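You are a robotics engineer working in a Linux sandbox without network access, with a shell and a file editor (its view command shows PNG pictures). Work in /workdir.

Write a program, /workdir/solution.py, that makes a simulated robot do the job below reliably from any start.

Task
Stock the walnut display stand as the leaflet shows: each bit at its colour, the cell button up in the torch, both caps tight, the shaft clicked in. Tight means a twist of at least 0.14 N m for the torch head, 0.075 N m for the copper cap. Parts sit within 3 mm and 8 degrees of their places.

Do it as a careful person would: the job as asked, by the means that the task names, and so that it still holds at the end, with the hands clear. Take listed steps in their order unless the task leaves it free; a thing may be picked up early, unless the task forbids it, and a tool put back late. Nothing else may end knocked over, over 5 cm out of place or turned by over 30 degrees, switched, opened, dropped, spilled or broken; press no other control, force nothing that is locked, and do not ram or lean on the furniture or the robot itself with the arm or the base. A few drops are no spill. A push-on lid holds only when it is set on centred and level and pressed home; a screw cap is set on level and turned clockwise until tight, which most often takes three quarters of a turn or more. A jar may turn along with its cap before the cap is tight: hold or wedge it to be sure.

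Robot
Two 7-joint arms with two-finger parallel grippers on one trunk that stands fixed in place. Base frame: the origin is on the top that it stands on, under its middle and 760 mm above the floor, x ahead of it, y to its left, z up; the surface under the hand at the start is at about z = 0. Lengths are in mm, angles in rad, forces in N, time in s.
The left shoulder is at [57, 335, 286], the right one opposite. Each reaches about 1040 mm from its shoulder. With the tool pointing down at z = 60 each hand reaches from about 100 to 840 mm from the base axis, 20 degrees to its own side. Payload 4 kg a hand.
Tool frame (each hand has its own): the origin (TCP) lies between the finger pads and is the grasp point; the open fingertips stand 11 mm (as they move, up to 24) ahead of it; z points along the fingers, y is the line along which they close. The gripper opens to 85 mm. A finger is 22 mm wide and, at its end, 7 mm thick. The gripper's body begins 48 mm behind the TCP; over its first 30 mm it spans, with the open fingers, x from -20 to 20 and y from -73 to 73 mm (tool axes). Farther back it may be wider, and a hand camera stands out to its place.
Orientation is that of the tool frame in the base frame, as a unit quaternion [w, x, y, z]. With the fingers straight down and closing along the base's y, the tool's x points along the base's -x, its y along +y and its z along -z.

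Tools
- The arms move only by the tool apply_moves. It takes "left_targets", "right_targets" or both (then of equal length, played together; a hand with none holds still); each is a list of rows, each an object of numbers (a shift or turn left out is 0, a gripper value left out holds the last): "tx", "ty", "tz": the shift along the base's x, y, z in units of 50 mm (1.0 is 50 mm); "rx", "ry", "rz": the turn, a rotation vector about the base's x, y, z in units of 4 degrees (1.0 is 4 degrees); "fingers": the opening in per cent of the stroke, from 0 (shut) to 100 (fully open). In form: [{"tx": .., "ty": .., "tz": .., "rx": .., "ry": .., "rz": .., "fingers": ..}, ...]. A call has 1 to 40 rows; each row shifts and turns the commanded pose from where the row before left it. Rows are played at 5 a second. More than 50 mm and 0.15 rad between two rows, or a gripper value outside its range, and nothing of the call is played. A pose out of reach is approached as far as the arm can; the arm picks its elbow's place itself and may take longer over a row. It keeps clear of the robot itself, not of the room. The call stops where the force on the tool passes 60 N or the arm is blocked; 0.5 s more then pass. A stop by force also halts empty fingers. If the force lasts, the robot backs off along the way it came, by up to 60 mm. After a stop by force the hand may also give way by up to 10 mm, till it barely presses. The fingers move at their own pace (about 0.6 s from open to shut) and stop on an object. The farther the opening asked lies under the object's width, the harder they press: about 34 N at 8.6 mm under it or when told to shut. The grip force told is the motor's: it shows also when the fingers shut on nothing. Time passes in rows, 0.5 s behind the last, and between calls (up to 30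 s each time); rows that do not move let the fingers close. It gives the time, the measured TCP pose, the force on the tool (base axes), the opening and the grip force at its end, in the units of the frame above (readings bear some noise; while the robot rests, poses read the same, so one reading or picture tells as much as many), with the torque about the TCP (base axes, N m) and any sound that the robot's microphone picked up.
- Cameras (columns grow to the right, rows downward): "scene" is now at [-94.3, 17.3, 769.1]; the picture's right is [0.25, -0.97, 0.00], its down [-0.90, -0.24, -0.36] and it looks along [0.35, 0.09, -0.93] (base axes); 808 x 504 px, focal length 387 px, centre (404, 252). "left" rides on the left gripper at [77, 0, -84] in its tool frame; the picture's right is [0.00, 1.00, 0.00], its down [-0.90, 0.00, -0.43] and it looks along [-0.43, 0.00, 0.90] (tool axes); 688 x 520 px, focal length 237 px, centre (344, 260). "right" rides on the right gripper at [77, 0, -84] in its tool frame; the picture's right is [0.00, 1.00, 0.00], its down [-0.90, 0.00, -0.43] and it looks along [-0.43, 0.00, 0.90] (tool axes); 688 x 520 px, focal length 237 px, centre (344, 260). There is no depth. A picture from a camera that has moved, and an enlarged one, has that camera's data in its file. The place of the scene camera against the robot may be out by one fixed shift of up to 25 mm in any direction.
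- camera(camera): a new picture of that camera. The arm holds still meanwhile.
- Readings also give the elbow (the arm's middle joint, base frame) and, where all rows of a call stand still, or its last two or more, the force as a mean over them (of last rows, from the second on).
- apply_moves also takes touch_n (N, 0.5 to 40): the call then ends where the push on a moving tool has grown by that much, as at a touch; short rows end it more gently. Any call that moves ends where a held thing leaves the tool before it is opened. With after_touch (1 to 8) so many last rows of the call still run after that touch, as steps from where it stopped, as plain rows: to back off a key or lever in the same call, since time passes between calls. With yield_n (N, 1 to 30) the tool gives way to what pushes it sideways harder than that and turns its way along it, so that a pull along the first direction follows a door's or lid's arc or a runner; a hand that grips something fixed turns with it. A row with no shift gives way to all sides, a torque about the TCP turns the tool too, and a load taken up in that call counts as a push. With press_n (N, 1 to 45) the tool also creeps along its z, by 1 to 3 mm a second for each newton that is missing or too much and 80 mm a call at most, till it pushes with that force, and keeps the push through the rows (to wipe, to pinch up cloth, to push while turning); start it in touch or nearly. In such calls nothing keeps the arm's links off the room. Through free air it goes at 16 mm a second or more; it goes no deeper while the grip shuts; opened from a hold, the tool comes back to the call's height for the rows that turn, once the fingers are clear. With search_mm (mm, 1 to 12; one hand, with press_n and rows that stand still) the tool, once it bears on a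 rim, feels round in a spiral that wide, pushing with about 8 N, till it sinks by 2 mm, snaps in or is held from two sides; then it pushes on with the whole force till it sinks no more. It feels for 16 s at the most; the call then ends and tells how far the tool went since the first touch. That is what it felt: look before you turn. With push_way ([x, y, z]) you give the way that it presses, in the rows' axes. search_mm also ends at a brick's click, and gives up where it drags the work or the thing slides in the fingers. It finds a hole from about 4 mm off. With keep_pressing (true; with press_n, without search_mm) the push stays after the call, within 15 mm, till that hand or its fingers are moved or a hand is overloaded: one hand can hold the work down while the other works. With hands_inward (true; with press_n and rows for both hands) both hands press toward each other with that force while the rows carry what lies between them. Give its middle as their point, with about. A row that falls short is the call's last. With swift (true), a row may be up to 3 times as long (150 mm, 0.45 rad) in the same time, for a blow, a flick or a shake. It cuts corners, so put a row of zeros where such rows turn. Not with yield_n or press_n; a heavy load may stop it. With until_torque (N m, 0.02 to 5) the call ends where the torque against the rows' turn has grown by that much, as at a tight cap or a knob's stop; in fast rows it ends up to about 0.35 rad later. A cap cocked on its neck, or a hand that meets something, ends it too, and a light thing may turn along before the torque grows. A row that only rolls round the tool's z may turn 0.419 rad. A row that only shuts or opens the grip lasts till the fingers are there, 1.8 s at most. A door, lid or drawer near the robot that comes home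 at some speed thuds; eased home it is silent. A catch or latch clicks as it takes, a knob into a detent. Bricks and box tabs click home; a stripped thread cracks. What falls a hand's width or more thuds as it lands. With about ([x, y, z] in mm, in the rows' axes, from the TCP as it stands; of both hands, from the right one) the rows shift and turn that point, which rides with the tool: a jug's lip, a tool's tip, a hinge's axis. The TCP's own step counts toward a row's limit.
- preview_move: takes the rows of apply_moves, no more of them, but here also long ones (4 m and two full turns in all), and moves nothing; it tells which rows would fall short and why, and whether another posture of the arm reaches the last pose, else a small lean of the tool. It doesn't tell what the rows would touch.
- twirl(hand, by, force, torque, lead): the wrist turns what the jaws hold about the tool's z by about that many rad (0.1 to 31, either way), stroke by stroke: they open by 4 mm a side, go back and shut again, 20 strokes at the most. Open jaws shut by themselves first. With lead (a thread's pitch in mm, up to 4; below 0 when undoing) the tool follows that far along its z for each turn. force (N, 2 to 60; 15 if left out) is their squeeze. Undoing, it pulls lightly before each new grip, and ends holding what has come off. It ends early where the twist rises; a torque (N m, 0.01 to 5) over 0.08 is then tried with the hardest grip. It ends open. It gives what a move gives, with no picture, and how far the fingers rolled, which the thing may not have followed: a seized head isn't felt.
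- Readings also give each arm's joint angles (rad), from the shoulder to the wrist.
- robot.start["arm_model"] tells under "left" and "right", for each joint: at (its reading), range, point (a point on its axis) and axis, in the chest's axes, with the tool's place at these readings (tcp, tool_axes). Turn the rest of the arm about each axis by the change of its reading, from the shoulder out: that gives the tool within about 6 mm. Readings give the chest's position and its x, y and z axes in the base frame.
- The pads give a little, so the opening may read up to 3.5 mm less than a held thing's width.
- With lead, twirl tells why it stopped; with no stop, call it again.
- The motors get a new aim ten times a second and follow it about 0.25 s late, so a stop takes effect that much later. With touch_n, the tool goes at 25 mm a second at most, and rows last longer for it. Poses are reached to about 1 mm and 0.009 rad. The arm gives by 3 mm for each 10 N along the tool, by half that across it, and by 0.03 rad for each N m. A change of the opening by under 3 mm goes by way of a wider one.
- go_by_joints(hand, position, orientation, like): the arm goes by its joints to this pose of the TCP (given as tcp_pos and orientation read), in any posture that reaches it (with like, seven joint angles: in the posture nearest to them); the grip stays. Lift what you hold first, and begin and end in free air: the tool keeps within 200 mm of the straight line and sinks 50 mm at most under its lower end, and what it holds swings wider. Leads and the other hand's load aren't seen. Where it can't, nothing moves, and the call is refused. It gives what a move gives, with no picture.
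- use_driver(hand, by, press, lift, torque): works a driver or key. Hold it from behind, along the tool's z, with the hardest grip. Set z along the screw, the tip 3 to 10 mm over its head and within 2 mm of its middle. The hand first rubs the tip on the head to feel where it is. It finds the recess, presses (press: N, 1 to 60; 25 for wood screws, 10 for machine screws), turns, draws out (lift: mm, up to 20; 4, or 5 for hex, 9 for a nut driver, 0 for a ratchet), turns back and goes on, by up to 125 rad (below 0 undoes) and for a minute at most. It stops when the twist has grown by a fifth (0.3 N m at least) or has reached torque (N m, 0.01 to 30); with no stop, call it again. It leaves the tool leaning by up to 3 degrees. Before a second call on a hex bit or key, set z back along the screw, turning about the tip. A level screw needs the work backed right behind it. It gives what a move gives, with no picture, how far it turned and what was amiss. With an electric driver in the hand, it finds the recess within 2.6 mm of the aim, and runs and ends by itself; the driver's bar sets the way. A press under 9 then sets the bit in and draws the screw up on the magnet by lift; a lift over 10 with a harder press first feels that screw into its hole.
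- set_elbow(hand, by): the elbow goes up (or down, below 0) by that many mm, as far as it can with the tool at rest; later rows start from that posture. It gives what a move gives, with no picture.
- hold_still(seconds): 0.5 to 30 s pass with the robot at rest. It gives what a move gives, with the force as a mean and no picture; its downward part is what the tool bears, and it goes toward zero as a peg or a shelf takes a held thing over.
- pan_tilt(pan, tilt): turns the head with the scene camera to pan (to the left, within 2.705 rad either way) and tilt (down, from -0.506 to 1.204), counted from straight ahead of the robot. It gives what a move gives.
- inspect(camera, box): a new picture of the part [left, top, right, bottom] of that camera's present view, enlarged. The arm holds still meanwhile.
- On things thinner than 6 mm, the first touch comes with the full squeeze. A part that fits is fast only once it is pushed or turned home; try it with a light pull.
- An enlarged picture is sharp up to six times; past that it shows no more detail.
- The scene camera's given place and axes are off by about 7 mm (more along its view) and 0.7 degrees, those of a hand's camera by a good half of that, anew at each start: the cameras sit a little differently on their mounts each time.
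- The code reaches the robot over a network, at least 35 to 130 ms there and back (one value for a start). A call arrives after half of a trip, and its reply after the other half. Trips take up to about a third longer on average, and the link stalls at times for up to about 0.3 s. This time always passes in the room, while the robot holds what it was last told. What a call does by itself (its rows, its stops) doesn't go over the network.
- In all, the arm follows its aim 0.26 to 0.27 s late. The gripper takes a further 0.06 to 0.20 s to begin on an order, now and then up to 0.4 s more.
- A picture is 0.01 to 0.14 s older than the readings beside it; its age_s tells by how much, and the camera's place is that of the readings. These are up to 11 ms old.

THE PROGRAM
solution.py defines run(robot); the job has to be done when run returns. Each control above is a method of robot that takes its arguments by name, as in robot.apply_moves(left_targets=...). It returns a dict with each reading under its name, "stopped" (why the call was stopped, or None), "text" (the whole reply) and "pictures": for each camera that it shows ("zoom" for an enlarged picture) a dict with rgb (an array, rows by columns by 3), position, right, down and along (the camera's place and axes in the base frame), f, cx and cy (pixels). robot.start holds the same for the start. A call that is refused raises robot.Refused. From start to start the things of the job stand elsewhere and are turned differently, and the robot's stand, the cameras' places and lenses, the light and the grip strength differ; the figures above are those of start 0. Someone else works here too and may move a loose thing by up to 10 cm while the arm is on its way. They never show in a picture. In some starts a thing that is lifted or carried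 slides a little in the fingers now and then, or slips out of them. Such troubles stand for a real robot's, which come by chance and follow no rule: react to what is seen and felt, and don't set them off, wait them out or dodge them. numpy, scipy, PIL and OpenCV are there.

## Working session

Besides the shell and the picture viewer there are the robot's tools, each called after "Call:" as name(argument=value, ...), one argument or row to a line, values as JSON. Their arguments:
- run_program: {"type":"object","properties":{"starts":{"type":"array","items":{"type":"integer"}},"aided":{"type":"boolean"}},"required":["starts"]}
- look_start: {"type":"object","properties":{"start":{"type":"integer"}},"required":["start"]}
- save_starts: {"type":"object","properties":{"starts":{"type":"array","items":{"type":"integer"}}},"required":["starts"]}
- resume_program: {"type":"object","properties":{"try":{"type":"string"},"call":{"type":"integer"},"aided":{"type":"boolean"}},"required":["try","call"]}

Start 0 reads:
clock: 0.0
left_tcp_pos: [394.1, 237.0, 338.7]
left_orientation: [0.0, 0.0, 1.0, 0.0]
left_ft_force: [-0.5, -0.5, 0.1]
left_moment: [-0.01, 0.0, -0.02]
left_opening: 85.0
left_gripper_force: 0.1
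left_joint angles: [-0.52, 0.171, -0.925, 1.642, 0.138, 1.398, 2.719]
left_elbow: [112.1, 371.1, 701.8]
right_tcp_pos: [428.3, -167.6, 306.9]
right_orientation: [0.0, 0.0, 1.0, 0.0]
right_ft_force: [0.5, -1.2, 0.9]
right_moment: [0.01, 0.0, 0.05]
right_opening: 85.2
right_gripper_force: 0.1
right_joint angles: [-0.162, 0.328, -0.787, 1.569, 0.236, 1.344, 2.491]
right_elbow: [187.5, -359.1, 685.4]
chest position: [-0.0, 0.0, 285.8]
chest axes: [[1.0, -0.0002, 0.0], [0.0002, 1.0, 0.0], [0.0, 0.0, 1.0]]
head pan, tilt: [0.257, 1.201]
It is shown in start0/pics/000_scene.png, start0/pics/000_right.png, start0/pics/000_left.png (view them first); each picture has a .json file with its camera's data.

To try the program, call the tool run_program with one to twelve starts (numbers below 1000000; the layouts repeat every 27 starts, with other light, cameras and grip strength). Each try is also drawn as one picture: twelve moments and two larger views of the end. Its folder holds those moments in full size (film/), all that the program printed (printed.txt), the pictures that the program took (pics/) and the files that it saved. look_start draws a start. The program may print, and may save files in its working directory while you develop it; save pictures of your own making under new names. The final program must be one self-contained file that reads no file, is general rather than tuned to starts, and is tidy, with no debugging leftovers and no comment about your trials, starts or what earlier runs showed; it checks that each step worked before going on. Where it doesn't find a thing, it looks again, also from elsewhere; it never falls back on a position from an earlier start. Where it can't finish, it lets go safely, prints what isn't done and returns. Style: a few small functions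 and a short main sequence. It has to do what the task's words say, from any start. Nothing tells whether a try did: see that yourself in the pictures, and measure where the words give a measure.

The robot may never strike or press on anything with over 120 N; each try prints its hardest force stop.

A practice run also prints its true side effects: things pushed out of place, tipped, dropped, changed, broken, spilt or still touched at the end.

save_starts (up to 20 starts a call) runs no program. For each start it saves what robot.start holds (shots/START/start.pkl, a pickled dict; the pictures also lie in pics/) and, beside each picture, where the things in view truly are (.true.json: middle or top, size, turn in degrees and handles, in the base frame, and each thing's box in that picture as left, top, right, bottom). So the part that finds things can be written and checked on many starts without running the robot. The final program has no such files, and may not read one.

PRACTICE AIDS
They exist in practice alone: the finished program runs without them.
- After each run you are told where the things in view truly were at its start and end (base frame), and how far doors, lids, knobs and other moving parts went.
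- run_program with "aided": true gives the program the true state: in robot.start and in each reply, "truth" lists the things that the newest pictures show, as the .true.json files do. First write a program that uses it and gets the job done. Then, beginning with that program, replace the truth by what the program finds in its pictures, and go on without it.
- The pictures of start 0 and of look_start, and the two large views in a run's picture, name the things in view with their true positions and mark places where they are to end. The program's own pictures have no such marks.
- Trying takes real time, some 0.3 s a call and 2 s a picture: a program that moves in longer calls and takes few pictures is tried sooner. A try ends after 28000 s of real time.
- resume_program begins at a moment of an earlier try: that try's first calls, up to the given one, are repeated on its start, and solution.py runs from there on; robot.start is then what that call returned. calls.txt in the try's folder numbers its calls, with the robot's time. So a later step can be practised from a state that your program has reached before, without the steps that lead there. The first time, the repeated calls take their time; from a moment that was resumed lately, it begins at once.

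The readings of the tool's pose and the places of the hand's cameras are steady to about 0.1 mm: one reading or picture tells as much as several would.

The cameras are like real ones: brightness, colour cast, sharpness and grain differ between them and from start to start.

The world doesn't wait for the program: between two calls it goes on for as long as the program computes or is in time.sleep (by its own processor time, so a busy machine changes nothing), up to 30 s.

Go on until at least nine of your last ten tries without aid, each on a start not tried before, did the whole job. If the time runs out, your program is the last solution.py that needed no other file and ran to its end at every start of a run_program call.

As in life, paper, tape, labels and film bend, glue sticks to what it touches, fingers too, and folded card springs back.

```bash
cd /workdir; ls -laR . | head -50; for f in start0/pics/*.json; do echo $f; cat $f; echo; done; nproc; free -g; python3 -V
```

```text
.:
total 16
drwxr-xr-x  4 agent agent 4096 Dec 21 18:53 .
drwxr-xr-x 22 root  root  4096 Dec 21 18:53 ..
drwxr-xr-x  2 agent agent 4096 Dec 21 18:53 pics
drwxr-xr-x  3 agent agent 4096 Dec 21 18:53 start0

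./pics:
total 8
drwxr-xr-x 2 agent agent 4096 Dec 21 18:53 .
drwxr-xr-x 4 agent agent 4096 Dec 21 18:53 ..

./start0:
total 12
drwxr-xr-x 3 agent agent 4096 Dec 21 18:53 .
drwxr-xr-x 4 agent agent 4096 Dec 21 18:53 ..
drwxr-xr-x 2 agent agent 4096 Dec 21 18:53 pics

./start0/pics:
total 1668
drwxr-xr-x 2 agent agent   4096 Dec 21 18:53 .
drwxr-xr-x 3 agent agent   4096 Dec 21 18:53 ..
-rw-r--r-- 1 agent agent    194 Jan  1  1970 000_left.json
-rw-r--r-- 1 agent agent 546334 Jan  1  1970 000_left.png
-rw-r--r-- 1 agent agent    195 Jan  1  1970 000_right.json
-rw-r--r-- 1 agent agent 487060 Jan  1  1970 000_right.png
-rw-r--r-- 1 agent agent    193 Jan  1  1970 000_scene.json
-rw-r--r-- 1 agent agent 648764 Jan  1  1970 000_scene.png
start0/pics/000_left.json
{"position": [317.7, 237.1, 423.5], "right": [0.0027, 1.0, -0.0019], "down": [0.9018, -0.0015, 0.4323], "along": [0.4323, -0.0029, -0.9018], "f": 237.0, "cx": 344.0, "cy": 260.0, "age_s": 0.026}
start0/pics/000_right.json
{"position": [350.4, -167.6, 391.5], "right": [0.0027, 1.0, -0.0007], "down": [0.9018, -0.0022, 0.4321], "along": [0.4321, -0.0019, -0.9018], "f": 237.0, "cx": 344.0, "cy": 260.0, "age_s": 0.046}
start0/pics/000_scene.json
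{"position": [-94.3, 17.3, 769.1], "right": [0.2543, -0.9671, 0.0], "down": [-0.9014, -0.2371, -0.3624], "along": [0.3504, 0.0922, -0.932], "f": 387.0, "cx": 404.0, "cy": 252.0, "age_s": 0.025}
2
               total        used        free      shared  buff/cache   available
Mem:               3           0           3           0           0           3
Swap:              0           0           0
Python 3.13.15
```

View /workdir/start0/pics/000_scene.png

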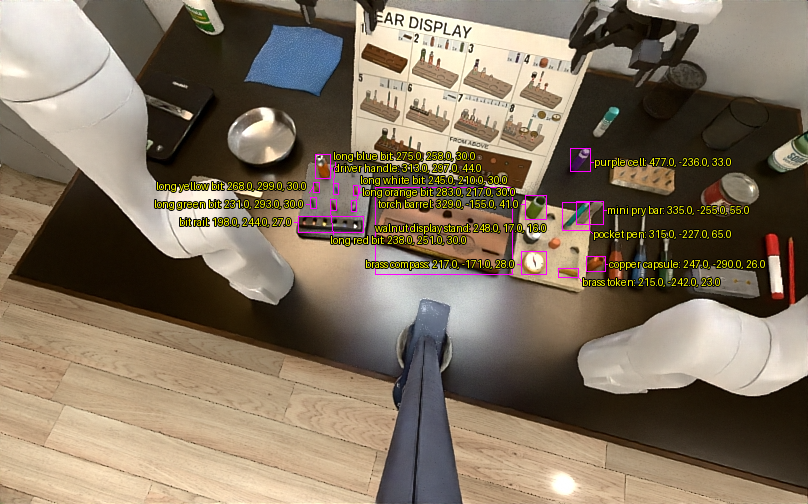

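View /workdir/start0/pics/000_right.png

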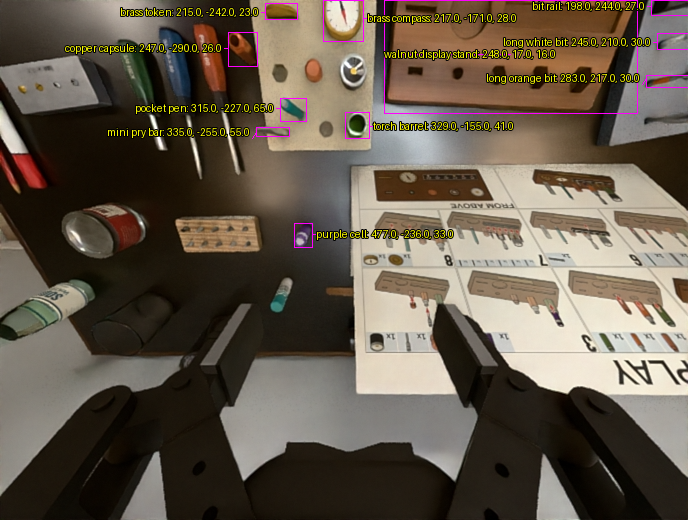

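View /workdir/start0/pics/000_left.png

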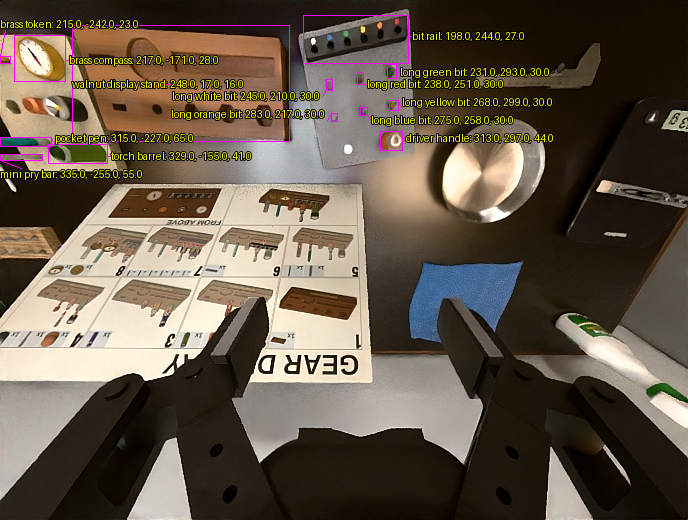

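Call:
save_starts(
  starts=[0,1,2,3,4,5,6,7,8,9,10,11,12,13],
)

```text
shots/0: start.pkl, pics/000_scene.true.json, pics/000_right.true.json, pics/000_left.true.json
shots/1: start.pkl, pics/000_scene.true.json, pics/000_right.true.json, pics/000_left.true.json
shots/2: start.pkl, pics/000_scene.true.json, pics/000_right.true.json, pics/000_left.true.json
shots/3: start.pkl, pics/000_scene.true.json, pics/000_right.true.json, pics/000_left.true.json
shots/4: start.pkl, pics/000_scene.true.json, pics/000_right.true.json, pics/000_left.true.json
shots/5: start.pkl, pics/000_scene.true.json, pics/000_right.true.json, pics/000_left.true.json
shots/6: start.pkl, pics/000_scene.true.json, pics/000_right.true.json, pics/000_left.true.json
shots/7: start.pkl, pics/000_scene.true.json, pics/000_right.true.json, pics/000_left.true.json
shots/8: start.pkl, pics/000_scene.true.json, pics/000_right.true.json, pics/000_left.true.json
shots/9: start.pkl, pics/000_scene.true.json, pics/000_right.true.json, pics/000_left.true.json
shots/10: start.pkl, pics/000_scene.true.json, pics/000_right.true.json, pics/000_left.true.json
shots/11: start.pkl, pics/000_scene.true.json, pics/000_right.true.json, pics/000_left.true.json
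shots/12: start.pkl, pics/000_scene.true.json, pics/000_right.true.json, pics/000_left.true.json
shots/13: start.pkl, pics/000_scene.true.json, pics/000_right.true.json, pics/000_left.true.json
```

```bash
cd /workdir; ls -R shots | head -30; cat shots/0/pics/*scene.true.json 2>/dev/null || find shots/0
```

```text
shots:
0
1
10
11
12
13
2
3
4
5
6
7
8
9

shots/0:
pics
start.pkl

shots/0/pics:
000_left.json
000_left.png
000_left.true.json
000_right.json
000_right.png
000_right.true.json
000_scene.json
000_scene.png
000_scene.true.json
{"time_s": 0.0, "things": [{"name": "walnut display stand", "centre": [248.0, 17.0, 16.0], "size": [260.0, 116.0, 32.0], "yaw": -93.0, "tilt": 0, "foot_top_z": [0.0, 32.0], "box": [375, 187, 512, 274]}, {"name": "torch barrel", "centre": [329.0, -155.0, 41.0], "size": [28.0, 24.0, 71.0], "yaw": -90.0, "tilt": 0, "foot_top_z": [5.0, 76.0], "box": [525, 195, 546, 219]}, {"name": "driver handle", "centre": [313.0, 297.0, 44.0], "size": [24.0, 21.0, 77.0], "yaw": -80.0, "tilt": 0, "foot_top_z": [5.0, 82.0], "box": [315, 154, 330, 178]}, {"name": "copper capsule", "centre": [247.0, -290.0, 26.0], "size": [20.0, 17.0, 51.0], "yaw": 109.0, "tilt": 0, "foot_top_z": [0.0, 51.0], "box": [586, 256, 605, 271]}, {"name": "pocket pen", "centre": [315.0, -227.0, 65.0], "size": [11.0, 11.0, 119.0], "yaw": -90.0, "tilt": 0, "foot_top_z": [5.0, 124.0], "box": [562, 202, 589, 230]}, {"name": "mini pry bar", "centre": [335.0, -255.0, 55.0], "size": [16.0, 6.0, 100.0], "yaw": -90.0, "tilt": 0, "foot_top_z": [5.0, 105.0], "box": [576, 201, 603, 224]}, {"name": "purple cell", "centre": [477.0, -236.0, 33.0], "size": [18.0, 18.0, 65.0], "yaw": 121.0, "tilt": 0, "foot_top_z": [0.0, 65.0], "box": [570, 148, 590, 171]}, {"name": "bit rail", "centre": [198.0, 244.0,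 27.0], "size": [130.0, 20.0, 16.0], "yaw": -80.0, "tilt": 0, "foot_top_z": [19.0, 35.0], "box": [298, 216, 363, 232]}, {"name": "long red bit", "centre": [238.0, 251.0, 30.0], "size": [7.0, 6.0, 50.0], "yaw": -80.0, "tilt": 0, "foot_top_z": [5.0, 55.0], "box": [330, 199, 336, 210]}, {"name": "long orange bit", "centre": [283.0, 217.0, 30.0], "size": [7.0, 6.0, 50.0], "yaw": -80.0, "tilt": 0, "foot_top_z": [5.0, 55.0], "box": [353, 185, 358, 195]}, {"name": "long yellow bit", "centre": [268.0, 299.0, 30.0], "size": [7.0, 6.0, 50.0], "yaw": -80.0, "tilt": 0, "foot_top_z": [5.0, 55.0], "box": [313, 182, 319, 192]}, {"name": "long green bit", "centre": [231.0, 293.0, 30.0], "size": [7.0, 6.0, 50.0], "yaw": -80.0, "tilt": 0, "foot_top_z": [5.0, 55.0], "box": [310, 197, 316, 208]}, {"name": "long blue bit", "centre": [275.0, 258.0, 30.0], "size": [7.0, 6.0, 50.0], "yaw": -80.0, "tilt": 0, "foot_top_z": [5.0, 55.0], "box": [333, 183, 338, 194]}, {"name": "long white bit", "centre": [245.0, 210.0, 30.0], "size": [7.0, 6.0, 50.0], "yaw": -80.0, "tilt": 0, "foot_top_z": [5.0, 55.0], "box": [351, 200, 356, 211]}, {"name": "brass compass", "centre": [217.0, -171.0, 28.0], "size": [44.0, 44.0, 17.0], "yaw": -90.0, "tilt": 0, "foot_top_z": [19.0, 36.0], "box": [521, 251, 546, 274]}, {"name": "brass token", "centre": [215.0, -242.0, 23.0], "size": [36.0, 4.0, 36.0], "yaw": -90.0, "tilt": 2, "foot_top_z": [4.0, 42.0], "box": [558, 268, 578, 277]}]}
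```

Call:
save_starts(
  starts=[14,15,16,17,18,19,20,21,22,23,24,25,26],
)

```text
shots/14: start.pkl, pics/000_scene.true.json, pics/000_right.true.json, pics/000_left.true.json
shots/15: start.pkl, pics/000_scene.true.json, pics/000_right.true.json, pics/000_left.true.json
shots/16: start.pkl, pics/000_scene.true.json, pics/000_right.true.json, pics/000_left.true.json
shots/17: start.pkl, pics/000_scene.true.json, pics/000_right.true.json, pics/000_left.true.json
shots/18: start.pkl, pics/000_scene.true.json, pics/000_right.true.json, pics/000_left.true.json
shots/19: start.pkl, pics/000_scene.true.json, pics/000_right.true.json, pics/000_left.true.json
shots/20: start.pkl, pics/000_scene.true.json, pics/000_right.true.json, pics/000_left.true.json
shots/21: start.pkl, pics/000_scene.true.json, pics/000_right.true.json, pics/000_left.true.json
shots/22: start.pkl, pics/000_scene.true.json, pics/000_right.true.json, pics/000_left.true.json
shots/23: start.pkl, pics/000_scene.true.json, pics/000_right.true.json, pics/000_left.true.json
shots/24: start.pkl, pics/000_scene.true.json, pics/000_right.true.json, pics/000_left.true.json
shots/25: start.pkl, pics/000_scene.true.json, pics/000_right.true.json, pics/000_left.true.json
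shots/26: start.pkl, pics/000_scene.true.json, pics/000_right.true.json, pics/000_left.true.json
```

```bash
cd /workdir; python3 -c "
import pickle,json
s=pickle.load(open('shots/0/start.pkl','rb'))
for k,v in s.items():
    if k=='pictures':
        for c,p in v.items(): print(c,{a:(b.shape if a=='rgb' else b) for a,b in p.items()})
    else: print(k,repr(v))
"
python3 -c "
import json
for c in ['left','right']:
    for t in json.load(open(f'/workdir/shots/0/pics/000_{c}.true.json'))['things']: print(c,t)
"; pip list 2>/dev/null
```

```text
stopped None
text 'clock: 0.0\nleft_tcp_pos: [394.1, 237.0, 338.7]\nleft_orientation: [0.0, 0.0, 1.0, 0.0]\nleft_ft_force: [-0.5, -0.5, 0.1]\nleft_moment: [-0.01, 0.0, -0.02]\nleft_opening: 85.0\nleft_gripper_force: 0.1\nleft_joint angles: [-0.52, 0.171, -0.925, 1.642, 0.138, 1.398, 2.719]\nleft_elbow: [112.1, 371.1, 701.8]\nright_tcp_pos: [428.3, -167.6, 306.9]\nright_orientation: [0.0, 0.0, 1.0, 0.0]\nright_ft_force: [0.5, -1.2, 0.9]\nright_moment: [0.01, 0.0, 0.05]\nright_opening: 85.2\nright_gripper_force: 0.1\nright_joint angles: [-0.162, 0.328, -0.787, 1.569, 0.236, 1.344, 2.491]\nright_elbow: [187.5, -359.1, 685.4]\nchest position: [-0.0, 0.0, 285.8]\nchest axes: [[1.0, -0.0002, 0.0], [0.0002, 1.0, 0.0], [0.0, 0.0, 1.0]]\nhead pan, tilt: [0.257, 1.201]'
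clock 0.0
left_tcp_pos [394.1, 237.0, 338.7]
left_orientation [0.0, 0.0, 1.0, 0.0]
left_ft_force [-0.5, -0.5, 0.1]
left_moment [-0.01, 0.0, -0.02]
left_opening 85.0
left_gripper_force 0.1
left_joint angles [-0.52, 0.171, -0.925, 1.642, 0.138, 1.398, 2.719]
left_elbow [112.1, 371.1, 701.8]
right_tcp_pos [428.3, -167.6, 306.9]
right_orientation [0.0, 0.0, 1.0, 0.0]
right_ft_force [0.5, -1.2, 0.9]
right_moment [0.01, 0.0, 0.05]
right_opening 85.2
right_gripper_force 0.1
right_joint angles [-0.162, 0.328, -0.787, 1.569, 0.236, 1.344, 2.491]
right_elbow [187.5, -359.1, 685.4]
chest position [-0.0, 0.0, 285.8]
chest axes [[1.0, -0.0002, 0.0], [0.0002, 1.0, 0.0], [0.0, 0.0, 1.0]]
head pan, tilt [0.257, 1.201]
scene {'position': array([-94.3,  17.3, 769.1]), 'right': array([ 0.2543, -0.9671,  0.    ]), 'down': array([-0.9014, -0.2371, -0.3624]), 'along': array([ 0.3504,  0.0922, -0.932 ]), 'f': 387.0, 'cx': 404.0, 'cy': 252.0, 'age_s': 0.025, 'rgb': (504, 808, 3)}
right {'position': array([ 350.4, -167.6,  391.5]), 'right': array([ 2.7e-03,  1.0e+00, -7.0e-04]), 'down': array([ 0.9018, -0.0022,  0.4321]), 'along': array([ 0.4321, -0.0019, -0.9018]), 'f': 237.0, 'cx': 344.0, 'cy': 260.0, 'age_s': 0.046, 'rgb': (520, 688, 3)}
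left {'position': array([317.7, 237.1, 423.5]), 'right': array([ 0.0027,  1.    , -0.0019]), 'down': array([ 0.9018, -0.0015,  0.4323]), 'along': array([ 0.4323, -0.0029, -0.9018]), 'f': 237.0, 'cx': 344.0, 'cy': 260.0, 'age_s': 0.026, 'rgb': (520, 688, 3)}
arm_model {'left': {'at': [-0.52081, 0.17122, -0.92572, 1.64166, 0.13858, 1.39714, 2.71992], 'range': [[-3.05433, 3.05433], [-2.19911, 2.19911], [-3.05433, 3.05433], [0.03491, 2.53073], [-3.05433, 3.05433], [-2.04204, 2.04204], [-3.05433, 3.05433]], 'point': [[60.0, 330.0, -128.3], [57.3, 334.7, 0.0], [85.2, 358.0, 207.3], [113.9, 370.0, 415.5], [298.8, 280.2, 380.6], [393.9, 237.3, 362.3], [394.0, 237.0, 194.9]], 'axis': [[0.0, 0.0, -1.0], [-0.4976, 0.8674, 0.0], [0.1478, 0.0848, 0.9854], [0.3838, 0.9133, -0.1362], [0.8988, -0.4033, -0.1719], [0.4094, 0.9124, -0.0001], [0.0008, -0.0005, -1.0]], 'slides': [False, False, False, False, False, False, False], 'tcp': [394.1, 237.0, 52.8], 'tool_axes': [[-1.0, 0.0001, -0.0008], [0.0001, 1.0, -0.0005], [0.0008, -0.0005, -1.0]]}, 'right': {'at': [-0.16284, 0.32725, -0.78645, 1.5687, 0.23579, 1.34303, 2.49093], 'range': [[-3.05433, 3.05433], [-2.19911, 2.19911], [-3.05433, 3.05433], [0.03491, 2.53073], [-3.05433, 3.05433], [-2.04204, 2.04204], [-3.05433, 3.05433]], 'point': [[60.0, -330.0, -128.3], [59.1, -335.3, 0.0], [124.8, -352.6, 199.2], [188.1, -358.4, 399.9], [346.2, -230.3, 354.4], [428.3, -167.7, 330.6], [428.3, -167.5, 163.1]], 'axis': [[0.0, 0.0, 1.0], [0.1621, 0.9868, 0.0], [-0.3172, 0.0521, -0.9469], [-0.5469, 0.8057, 0.2276], [-0.7754, -0.5899, 0.2251], [-0.6055, 0.7958, -0.0001], [-0.0006, -0.0003, 1.0]], 'slides': [False, False, False, False, False, False, False], 'tcp': [428.3, -167.4, 21.1], 'tool_axes': [[-1.0, 0.0003, -0.0006], [0.0003, 1.0, 0.0003], [0.0006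, 0.0003, -1.0]]}}
left {'name': 'walnut display stand', 'centre': [248.0, 17.0, 16.0], 'size': [260.0, 116.0, 32.0], 'yaw': -93.0, 'tilt': 0, 'foot_top_z': [0.0, 32.0], 'box': [72, 25, 289, 141]}
left {'name': 'torch barrel', 'centre': [329.0, -155.0, 41.0], 'size': [28.0, 24.0, 71.0], 'yaw': -90.0, 'tilt': 0, 'foot_top_z': [5.0, 76.0], 'box': [48, 144, 107, 163]}
left {'name': 'driver handle', 'centre': [313.0, 297.0, 44.0], 'size': [24.0, 21.0, 77.0], 'yaw': -80.0, 'tilt': 0, 'foot_top_z': [5.0, 82.0], 'box': [380, 131, 402, 150]}
left {'name': 'copper capsule', 'centre': [247.0, -290.0, 26.0], 'size': [20.0, 17.0, 51.0], 'yaw': 109.0, 'tilt': 0, 'foot_top_z': [0.0, 51.0]}
left {'name': 'pocket pen', 'centre': [315.0, -227.0, 65.0], 'size': [11.0, 11.0, 119.0], 'yaw': -90.0, 'tilt': 0, 'foot_top_z': [5.0, 124.0], 'box': [0, 137, 51, 146]}
left {'name': 'mini pry bar', 'centre': [335.0, -255.0, 55.0], 'size': [16.0, 6.0, 100.0], 'yaw': -90.0, 'tilt': 0, 'foot_top_z': [5.0, 105.0], 'box': [0, 154, 42, 160]}
left {'name': 'purple cell', 'centre': [477.0, -236.0, 33.0], 'size': [18.0, 18.0, 65.0], 'yaw': 121.0, 'tilt': 0, 'foot_top_z': [0.0, 65.0]}
left {'name': 'bit rail', 'centre': [198.0, 244.0, 27.0], 'size': [130.0, 20.0, 16.0], 'yaw': -80.0, 'tilt': 0, 'foot_top_z': [19.0, 35.0], 'box': [303, 15, 408, 63]}
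left {'name': 'long red bit', 'centre': [238.0, 251.0, 30.0], 'size': [7.0, 6.0, 50.0], 'yaw': -80.0, 'tilt': 0, 'foot_top_z': [5.0, 55.0], 'box': [357, 72, 363, 84]}
left {'name': 'long orange bit', 'centre': [283.0, 217.0, 30.0], 'size': [7.0, 6.0, 50.0], 'yaw': -80.0, 'tilt': 0, 'foot_top_z': [5.0, 55.0], 'box': [331, 113, 337, 121]}
left {'name': 'long yellow bit', 'centre': [268.0, 299.0, 30.0], 'size': [7.0, 6.0, 50.0], 'yaw': -80.0, 'tilt': 0, 'foot_top_z': [5.0, 55.0], 'box': [389, 100, 398, 110]}
left {'name': 'long green bit', 'centre': [231.0, 293.0, 30.0], 'size': [7.0, 6.0, 50.0], 'yaw': -80.0, 'tilt': 0, 'foot_top_z': [5.0, 55.0], 'box': [387, 64, 396, 78]}
left {'name': 'long blue bit', 'centre': [275.0, 258.0, 30.0], 'size': [7.0, 6.0, 50.0], 'yaw': -80.0, 'tilt': 0, 'foot_top_z': [5.0, 55.0], 'box': [360, 107, 367, 115]}
left {'name': 'long white bit', 'centre': [245.0, 210.0, 30.0], 'size': [7.0, 6.0, 50.0], 'yaw': -80.0, 'tilt': 0, 'foot_top_z': [5.0, 55.0], 'box': [326, 79, 332, 90]}
left {'name': 'brass compass', 'centre': [217.0, -171.0, 28.0], 'size': [44.0, 44.0, 17.0], 'yaw': -90.0, 'tilt': 0, 'foot_top_z': [19.0, 36.0], 'box': [14, 35, 65, 81]}
left {'name': 'brass token', 'centre': [215.0, -242.0, 23.0], 'size': [36.0, 4.0, 36.0], 'yaw': -90.0, 'tilt': 2, 'foot_top_z': [4.0, 42.0], 'box': [0, 56, 10, 63]}
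right {'name': 'walnut display stand', 'centre': [248.0, 17.0, 16.0], 'size': [260.0, 116.0, 32.0], 'yaw': -93.0, 'tilt': 0, 'foot_top_z': [0.0, 32.0], 'box': [384, 0, 637, 113]}
right {'name': 'torch barrel', 'centre': [329.0, -155.0, 41.0], 'size': [28.0, 24.0, 71.0], 'yaw': -90.0, 'tilt': 0, 'foot_top_z': [5.0, 76.0], 'box': [345, 112, 369, 138]}
right {'name': 'driver handle', 'centre': [313.0, 297.0, 44.0], 'size': [24.0, 21.0, 77.0], 'yaw': -80.0, 'tilt': 0, 'foot_top_z': [5.0, 82.0]}
right {'name': 'copper capsule', 'centre': [247.0, -290.0, 26.0], 'size': [20.0, 17.0, 51.0], 'yaw': 109.0, 'tilt': 0, 'foot_top_z': [0.0, 51.0], 'box': [228, 32, 257, 66]}
right {'name': 'pocket pen', 'centre': [315.0, -227.0, 65.0], 'size': [11.0, 11.0, 119.0], 'yaw': -90.0, 'tilt': 0, 'foot_top_z': [5.0, 124.0], 'box': [280, 98, 306, 121]}
right {'name': 'mini pry bar', 'centre': [335.0, -255.0, 55.0], 'size': [16.0, 6.0, 100.0], 'yaw': -90.0, 'tilt': 0, 'foot_top_z': [5.0, 105.0], 'box': [256, 127, 289, 136]}
right {'name': 'purple cell', 'centre': [477.0, -236.0, 33.0], 'size': [18.0, 18.0, 65.0], 'yaw': 121.0, 'tilt': 0, 'foot_top_z': [0.0, 65.0], 'box': [294, 223, 312, 247]}
right {'name': 'bit rail', 'centre': [198.0, 244.0, 27.0], 'size': [130.0, 20.0, 16.0], 'yaw': -80.0, 'tilt': 0, 'foot_top_z': [19.0, 35.0], 'box': [651, 0, 688, 15]}
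right {'name': 'long red bit', 'centre': [238.0, 251.0, 30.0], 'size': [7.0, 6.0, 50.0], 'yaw': -80.0, 'tilt': 0, 'foot_top_z': [5.0, 55.0]}
right {'name': 'long orange bit', 'centre': [283.0, 217.0, 30.0], 'size': [7.0, 6.0, 50.0], 'yaw': -80.0, 'tilt': 0, 'foot_top_z': [5.0, 55.0], 'box': [646, 75, 688, 87]}
right {'name': 'long yellow bit', 'centre': [268.0, 299.0, 30.0], 'size': [7.0, 6.0, 50.0], 'yaw': -80.0, 'tilt': 0, 'foot_top_z': [5.0, 55.0]}
right {'name': 'long green bit', 'centre': [231.0, 293.0, 30.0], 'size': [7.0, 6.0, 50.0], 'yaw': -80.0, 'tilt': 0, 'foot_top_z': [5.0, 55.0]}
right {'name': 'long blue bit', 'centre': [275.0, 258.0, 30.0], 'size': [7.0, 6.0, 50.0], 'yaw': -80.0, 'tilt': 0, 'foot_top_z': [5.0, 55.0]}
right {'name': 'long white bit', 'centre': [245.0, 210.0, 30.0], 'size': [7.0, 6.0, 50.0], 'yaw': -80.0, 'tilt': 0, 'foot_top_z': [5.0, 55.0], 'box': [657, 33, 688, 49]}
right {'name': 'brass compass', 'centre': [217.0, -171.0, 28.0], 'size': [44.0, 44.0, 17.0], 'yaw': -90.0, 'tilt': 0, 'foot_top_z': [19.0, 36.0], 'box': [323, 0, 363, 41]}
right {'name': 'brass token', 'centre': [215.0, -242.0, 23.0], 'size': [36.0, 4.0, 36.0], 'yaw': -90.0, 'tilt': 2, 'foot_top_z': [4.0, 42.0], 'box': [265, 3, 297, 19]}
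```

```bash
cd /workdir; python3 -c "
import json
from collections import defaultdict
for s in range(27):
    d={}
    for c in ['scene','left','right']:
        for t in json.load(open(f'shots/{s}/pics/000_{c}.true.json'))['things']: d[t['name']]=t
    print(s, ' | '.join(f\"{n.split()[-1] if 'bit' not in n else n.split()[1][:3]} {int(t['centre'][0])},{int(t['centre'][1])},{int(t['centre'][2])} y{int(t['yaw'])}\" for n,t in d.items()))
"
python3 -c "
from PIL import Image
ims=[Image.open(f'/workdir/shots/{s}/pics/000_scene.png') for s in range(1,7)]
W=Image.new('RGB',(808*2,504*3))
for i,im in enumerate(ims): W.paste(im,((i%2)*808,(i//2)*504))
W.save('/tmp/m.png')
"
cat > solution.py <<'E'
import numpy as np
def run(robot):
    robot.pan_tilt(pan=0.0, tilt=0.9)
    r=robot.camera(camera='scene')
    print(r['text'])
    for box in ([280,120,540,380],[300,120,435,204],[400,120,535,204],[300,180,435,264],[400,180,535,264],[300,240,435,324],[400,240,535,324]):
        r=robot.inspect(camera='scene',box=box)
        print({k:(v.shape if k=='rgb' else v) for k,v in r['pictures']['zoom'].items()})
E
```

```text
0 stand 248,17,16 y-93 | barrel 329,-155,41 y-90 | handle 313,297,44 y-80 | capsule 247,-290,26 y109 | pen 315,-227,65 y-90 | bar 335,-255,55 y-90 | cell 477,-236,33 y121 | rai 198,244,27 y-80 | red 238,251,30 y-80 | ora 283,217,30 y-80 | yel 268,299,30 y-80 | gre 231,293,30 y-80 | blu 275,258,30 y-80 | whi 245,210,30 y-80 | compass 217,-171,28 y-90 | token 215,-242,23 y-90
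1 stand 259,-15,16 y-87 | barrel 513,-258,36 y36 | handle 470,262,39 y-86 | capsule 241,-339,26 y-19 | pen 315,-277,65 y-90 | bar 335,-305,55 y-90 | cell 331,-245,38 y-90 | rai 192,235,27 y-89 | red 233,236,30 y-89 | ora 272,194,30 y-89 | yel 270,278,30 y-89 | gre 232,278,30 y-89 | blu 271,236,30 y-89 | whi 234,194,30 y-89 | compass 217,-221,28 y-90 | token 215,-292,23 y-90
2 stand 211,44,16 y-51 | barrel 329,-155,41 y-90 | handle 397,307,39 y92 | capsule 467,-270,26 y179 | pen 315,-227,65 y-90 | bar 335,-255,55 y-90 | cell 471,-192,33 y-8 | rai 210,275,27 y-90 | red 251,275,30 y-90 | ora 289,233,30 y-90 | yel 289,317,30 y-90 | gre 251,317,30 y-90 | blu 289,275,30 y-90 | whi 251,233,30 y-90 | compass 217,-171,28 y-90 | token 215,-242,23 y-90
3 stand 186,-81,16 y-95 | barrel 307,-58,36 y-167 | handle 372,197,11 y51 | capsule 185,-390,26 y-118 | pen 315,-327,65 y-90 | bar 335,-355,55 y-90 | cell 408,-303,33 y-98 | rai 197,145,27 y-82 | red 237,150,30 y-82 | ora 280,114,30 y-82 | yel 269,197,30 y-82 | gre 232,192,30 y-82 | blu 275,155,30 y-82 | whi 243,109,30 y-82 | compass 217,-271,28 y-90 | token 215,-342,23 y-90
4 stand 249,-80,16 y-86 | barrel 398,-318,36 y71 | handle 477,194,39 y162 | capsule 356,-389,26 y-178 | pen 315,-327,65 y-90 | bar 335,-355,55 y-90 | cell 331,-295,38 y-90 | rai 186,164,27 y-84 | red 227,168,30 y-84 | ora 269,130,30 y-84 | yel 260,214,30 y-84 | gre 223,210,30 y-84 | blu 264,172,30 y-84 | whi 231,126,30 y-84 | compass 217,-271,28 y-90 | token 215,-342,23 y-90
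5 stand 195,-11,16 y118 | barrel 338,121,36 y-64 | handle 375,262,39 y-124 | capsule 449,-319,26 y-72 | pen 314,-276,65 y-89 | bar 335,-304,55 y-89 | cell 389,-252,33 y162 | rai 203,226,27 y-87 | red 244,228,30 y-87 | ora 284,188,30 y-87 | yel 280,272,30 y-87 | gre 242,270,30 y-87 | blu 282,230,30 y-87 | whi 246,186,30 y-87 | compass 215,-222,28 y-89 | token 214,-292,23 y-89
6 stand 260,78,16 y-99 | barrel 400,-178,36 y-88 | handle 498,349,39 y-54 | capsule 156,-191,9 y-114 | pen 315,-177,65 y-90 | bar 335,-205,55 y-89 | cell 433,-137,33 y6 | rai 188,307,27 y-89 | red 229,307,30 y-89 | ora 268,266,30 y-89 | yel 266,350,30 y-89 | gre 228,349,30 y-89 | blu 267,308,30 y-89 | whi 230,265,30 y-89 | compass 217,-121,28 y-90 | token 215,-191,23 y-90
7 stand 258,1,16 y-88 | barrel 329,-205,41 y-90 | handle 418,290,39 y12 | capsule 314,-339,26 y-142 | pen 315,-277,65 y-90 | bar 335,-305,55 y-90 | cell 459,-249,33 y135 | rai 185,232,27 y-92 | red 225,231,30 y-92 | ora 262,187,30 y-92 | yel 265,271,30 y-92 | gre 227,273,30 y-92 | blu 263,229,30 y-92 | whi 224,189,30 y-92 | compass 217,-221,28 y-90 | token 215,-292,23 y-90
8 stand 250,46,16 y-95 | barrel 329,-155,41 y-90 | handle 352,72,39 y0 | capsule 253,-290,26 y71 | pen 315,-227,65 y-90 | bar 335,-255,55 y-90 | cell 371,-195,33 y134 | rai 195,273,27 y-88 | red 236,275,30 y-88 | ora 275,234,30 y-88 | yel 272,318,30 y-88 | gre 234,317,30 y-88 | blu 274,276,30 y-88 | whi 237,233,30 y-88 | compass 217,-171,28 y-90 | head 273,-159,34 y-90
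9 stand 244,-6,16 y-63 | barrel 329,-205,41 y-90 | handle 398,244,39 y-17 | capsule 269,-301,31 y-90 | pen 315,-277,65 y-90 | bar 335,-305,55 y-90 | cell 437,-284,33 y-4 | rai 210,225,27 y-90 | red 251,225,30 y-90 | ora 289,183,30 y-90 | yel 289,267,30 y-90 | gre 251,267,30 y-90 | blu 289,225,30 y-90 | whi 251,183,30 y-90 | compass 217,-221,28 y-90 | token 215,-292,23 y-90
10 stand 237,39,16 y-82 | barrel 348,-94,36 y108 | handle 440,309,39 y18 | capsule 294,-288,26 y-146 | pen 315,-227,65 y-90 | bar 335,-255,55 y-90 | cell 331,-195,38 y-90 | rai 210,275,27 y-90 | red 251,275,30 y-90 | ora 289,233,30 y-90 | yel 289,317,30 y-90 | gre 251,317,30 y-90 | blu 289,275,30 y-90 | whi 251,233,30 y-90 | compass 217,-171,28 y-90 | token 215,-242,23 y-90
11 stand 184,-23,16 y-101 | barrel 327,-247,36 y30 | handle 416,255,39 y26 | capsule 219,-301,31 y-90 | pen 265,-277,65 y-90 | bar 285,-305,55 y-90 | cell 373,-285,33 y104 | rai 142,224,27 y-87 | red 183,227,30 y-87 | ora 223,187,30 y-87 | yel 219,270,30 y-87 | gre 181,268,30 y-87 | blu 221,228,30 y-87 | whi 185,185,30 y-87 | compass 167,-221,28 y-90 | token 165,-292,23 y-90
12 stand 190,35,16 y-98 | barrel 387,-211,36 y4 | handle 397,327,39 y121 | capsule 351,-256,26 y-32 | pen 265,-227,65 y-90 | bar 285,-255,55 y-90 | cell 300,-109,33 y-172 | rai 146,282,27 y-87 | red 187,284,30 y-87 | ora 227,244,30 y-87 | yel 223,328,30 y-87 | gre 185,326,30 y-87 | blu 225,286,30 y-87 | compass 167,-171,28 y-90 | token 165,-242,23 y-90 | head 223,-159,34 y-90
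13 stand 269,-28,16 y-95 | barrel 372,-280,36 y-178 | handle 322,151,39 y10 | capsule 437,-310,26 y7 | pen 315,-277,65 y-90 | bar 335,-305,55 y-90 | cell 448,-253,33 y-76 | rai 187,227,27 y-87 | red 228,229,30 y-87 | ora 268,189,30 y-87 | yel 264,273,30 y-87 | gre 226,271,30 y-87 | blu 266,231,30 y-87 | whi 230,187,30 y-87 | compass 217,-221,28 y-90 | token 215,-290,23 y-90
14 stand 254,-28,16 y-86 | barrel 385,-290,36 y116 | handle 462,277,39 y82 | capsule 180,-354,26 y79 | pen 315,-277,65 y-90 | bar 335,-305,55 y-90 | cell 331,-245,38 y-90 | rai 187,217,27 y-90 | red 228,216,30 y-90 | ora 266,174,30 y-90 | yel 266,258,30 y-90 | gre 228,258,30 y-90 | blu 266,216,30 y-90 | whi 228,174,30 y-90 | compass 217,-221,28 y-90 | token 215,-292,23 y-90
15 stand 270,-14,16 y-85 | barrel 440,-267,36 y65 | handle 423,253,39 y-43 | capsule 193,-340,26 y93 | pen 315,-277,65 y-90 | bar 335,-305,55 y-90 | cell 331,-245,38 y-90 | rai 188,240,27 y-96 | red 229,236,30 y-96 | ora 262,190,30 y-96 | yel 271,274,30 y-96 | gre 233,278,30 y-96 | blu 266,232,30 y-96 | whi 224,194,30 y-96 | compass 217,-221,28 y-90 | token 215,-292,23 y-90
16 stand 231,23,16 y-92 | barrel 279,-155,41 y-90 | handle 409,295,39 y-13 | capsule 131,-364,26 y-55 | pen 265,-227,65 y-90 | bar 285,-255,55 y-90 | cell 443,-214,33 y72 | rai 160,261,27 y-90 | red 201,261,30 y-90 | ora 239,219,30 y-90 | yel 239,303,30 y-90 | gre 201,303,30 y-90 | blu 239,261,30 y-90 | whi 201,219,30 y-90 | compass 167,-171,28 y-90 | token 165,-242,23 y-90
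17 stand 227,69,16 y-85 | barrel 279,-105,41 y-90 | handle 398,360,39 y100 | capsule 374,-214,26 y-153 | pen 265,-177,65 y-90 | bar 285,-205,55 y-90 | cell 281,-145,38 y-90 | rai 165,334,27 y-91 | red 206,333,30 y-91 | ora 243,291,30 y-91 | yel 244,375,30 y-91 | gre 206,375,30 y-91 | blu 244,333,30 y-91 | whi 205,291,30 y-91 | compass 167,-121,28 y-90 | token 165,-192,23 y-90
18 stand 262,-12,16 y-109 | barrel 329,-205,41 y-90 | handle 470,271,39 y-117 | capsule 255,-342,26 y174 | pen 315,-277,65 y-90 | bar 335,-305,55 y-90 | cell 456,-251,33 y-118 | rai 210,225,27 y-90 | red 251,225,30 y-90 | ora 289,183,30 y-90 | yel 289,267,30 y-90 | gre 251,267,30 y-90 | blu 289,225,30 y-90 | whi 251,183,30 y-90 | compass 217,-221,28 y-90 | token 215,-292,23 y-90
19 stand 213,-57,16 y-82 | barrel 272,-255,41 y-89 | handle 324,204,39 y128 | capsule 426,-352,26 y145 | pen 259,-327,65 y-89 | bar 280,-355,55 y-89 | cell 275,-295,38 y-89 | rai 150,170,27 y-90 | red 191,171,30 y-90 | ora 230,129,30 y-90 | yel 229,213,30 y-90 | gre 191,213,30 y-90 | blu 229,171,30 y-90 | whi 192,129,30 y-90 | compass 160,-273,28 y-89 | token 159,-343,23 y-89
20 stand 194,151,16 y-92 | barrel 279,-55,41 y-90 | handle 283,407,44 y-90 | capsule 135,-231,26 y-170 | pen 265,-127,65 y-90 | bar 285,-155,55 y-90 | cell 388,-109,33 y11 | rai 160,375,27 y-90 | red 201,375,30 y-90 | ora 239,333,30 y-90 | yel 239,417,30 y-90 | gre 201,417,30 y-90 | blu 239,375,30 y-90 | whi 201,333,30 y-90 | compass 167,-71,28 y-90 | token 165,-142,23 y-90
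21 stand 183,34,16 y-69 | barrel 279,-155,41 y-90 | handle 324,310,39 y-104 | capsule 103,-270,9 y100 | pen 265,-227,65 y-90 | bar 285,-255,55 y-90 | cell 452,-195,33 y86 | rai 150,283,27 y-91 | red 191,282,30 y-91 | ora 229,240,30 y-91 | yel 230,324,30 y-91 | gre 192,324,30 y-91 | blu 229,282,30 y-91 | whi 191,240,30 y-91 | compass 167,-171,28 y-90 | token 165,-242,23 y-90
22 stand 196,-147,16 y151 | barrel 329,-305,41 y-90 | handle 272,9,39 y-35 | capsule 269,-401,31 y-90 | pen 315,-377,65 y-90 | bar 335,-405,55 y-90 | cell 412,-368,33 y-8 | rai 207,137,27 y-97 | gre 253,174,30 y-97 | compass 217,-321,28 y-90 | token 215,-392,23 y-90 | head 273,-309,34 y-90 | shaft 325,92,36 y-97 | cap 269,-357,28 y-90 | lid 470,-700,57 y-90 | cro 472,-578,23 y0
23 stand 190,-13,16 y68 | barrel 329,-205,41 y-90 | handle 333,257,44 y-90 | capsule 269,-301,31 y-90 | pen 315,-277,65 y-90 | bar 335,-305,55 y-90 | cell 368,-236,33 y95 | rai 210,225,27 y-90 | red 251,225,30 y-90 | ora 289,183,30 y-90 | yel 289,267,30 y-90 | gre 251,267,30 y-90 | blu 289,225,30 y-90 | whi 251,183,30 y-90 | compass 217,-221,28 y-90 | token 215,-292,23 y-90
24 stand 158,90,16 y73 | barrel 284,15,36 y-66 | handle 440,373,39 y-177 | capsule 219,-201,31 y-90 | pen 265,-177,65 y-90 | bar 285,-205,55 y-90 | cell 359,-157,33 y81 | rai 160,325,27 y-90 | red 201,325,30 y-90 | ora 239,283,30 y-90 | yel 239,367,30 y-90 | gre 201,367,30 y-90 | blu 239,325,30 y-90 | whi 201,283,30 y-90 | compass 167,-121,28 y-90 | token 165,-192,23 y-90
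25 stand 237,134,16 y-107 | barrel 390,-117,36 y64 | handle 459,437,39 y-23 | capsule 184,-192,26 y-19 | pen 315,-127,65 y-90 | bar 335,-155,55 y-90 | cell 434,-99,33 y25 | rai 193,387,27 y-90 | red 234,387,30 y-90 | ora 271,344,30 y-90 | yel 272,428,30 y-90 | gre 234,429,30 y-90 | blu 272,386,30 y-90 | whi 233,345,30 y-90 | compass 217,-71,28 y-90 | token 215,-142,23 y-90
26 stand 202,36,16 y-64 | barrel 327,-152,41 y-88 | handle 375,313,39 y23 | capsule 271,-251,31 y-88 | pen 316,-225,65 y-88 | bar 337,-252,55 y-88 | cell 454,-219,33 y-62 | rai 190,274,27 y-84 | red 231,278,30 y-84 | ora 273,241,30 y-84 | yel 264,324,30 y-84 | gre 227,320,30 y-84 | blu 269,282,30 y-84 | whi 235,237,30 y-84 | compass 216,-173,28 y-88 | token 217,-244,23 y-88
```

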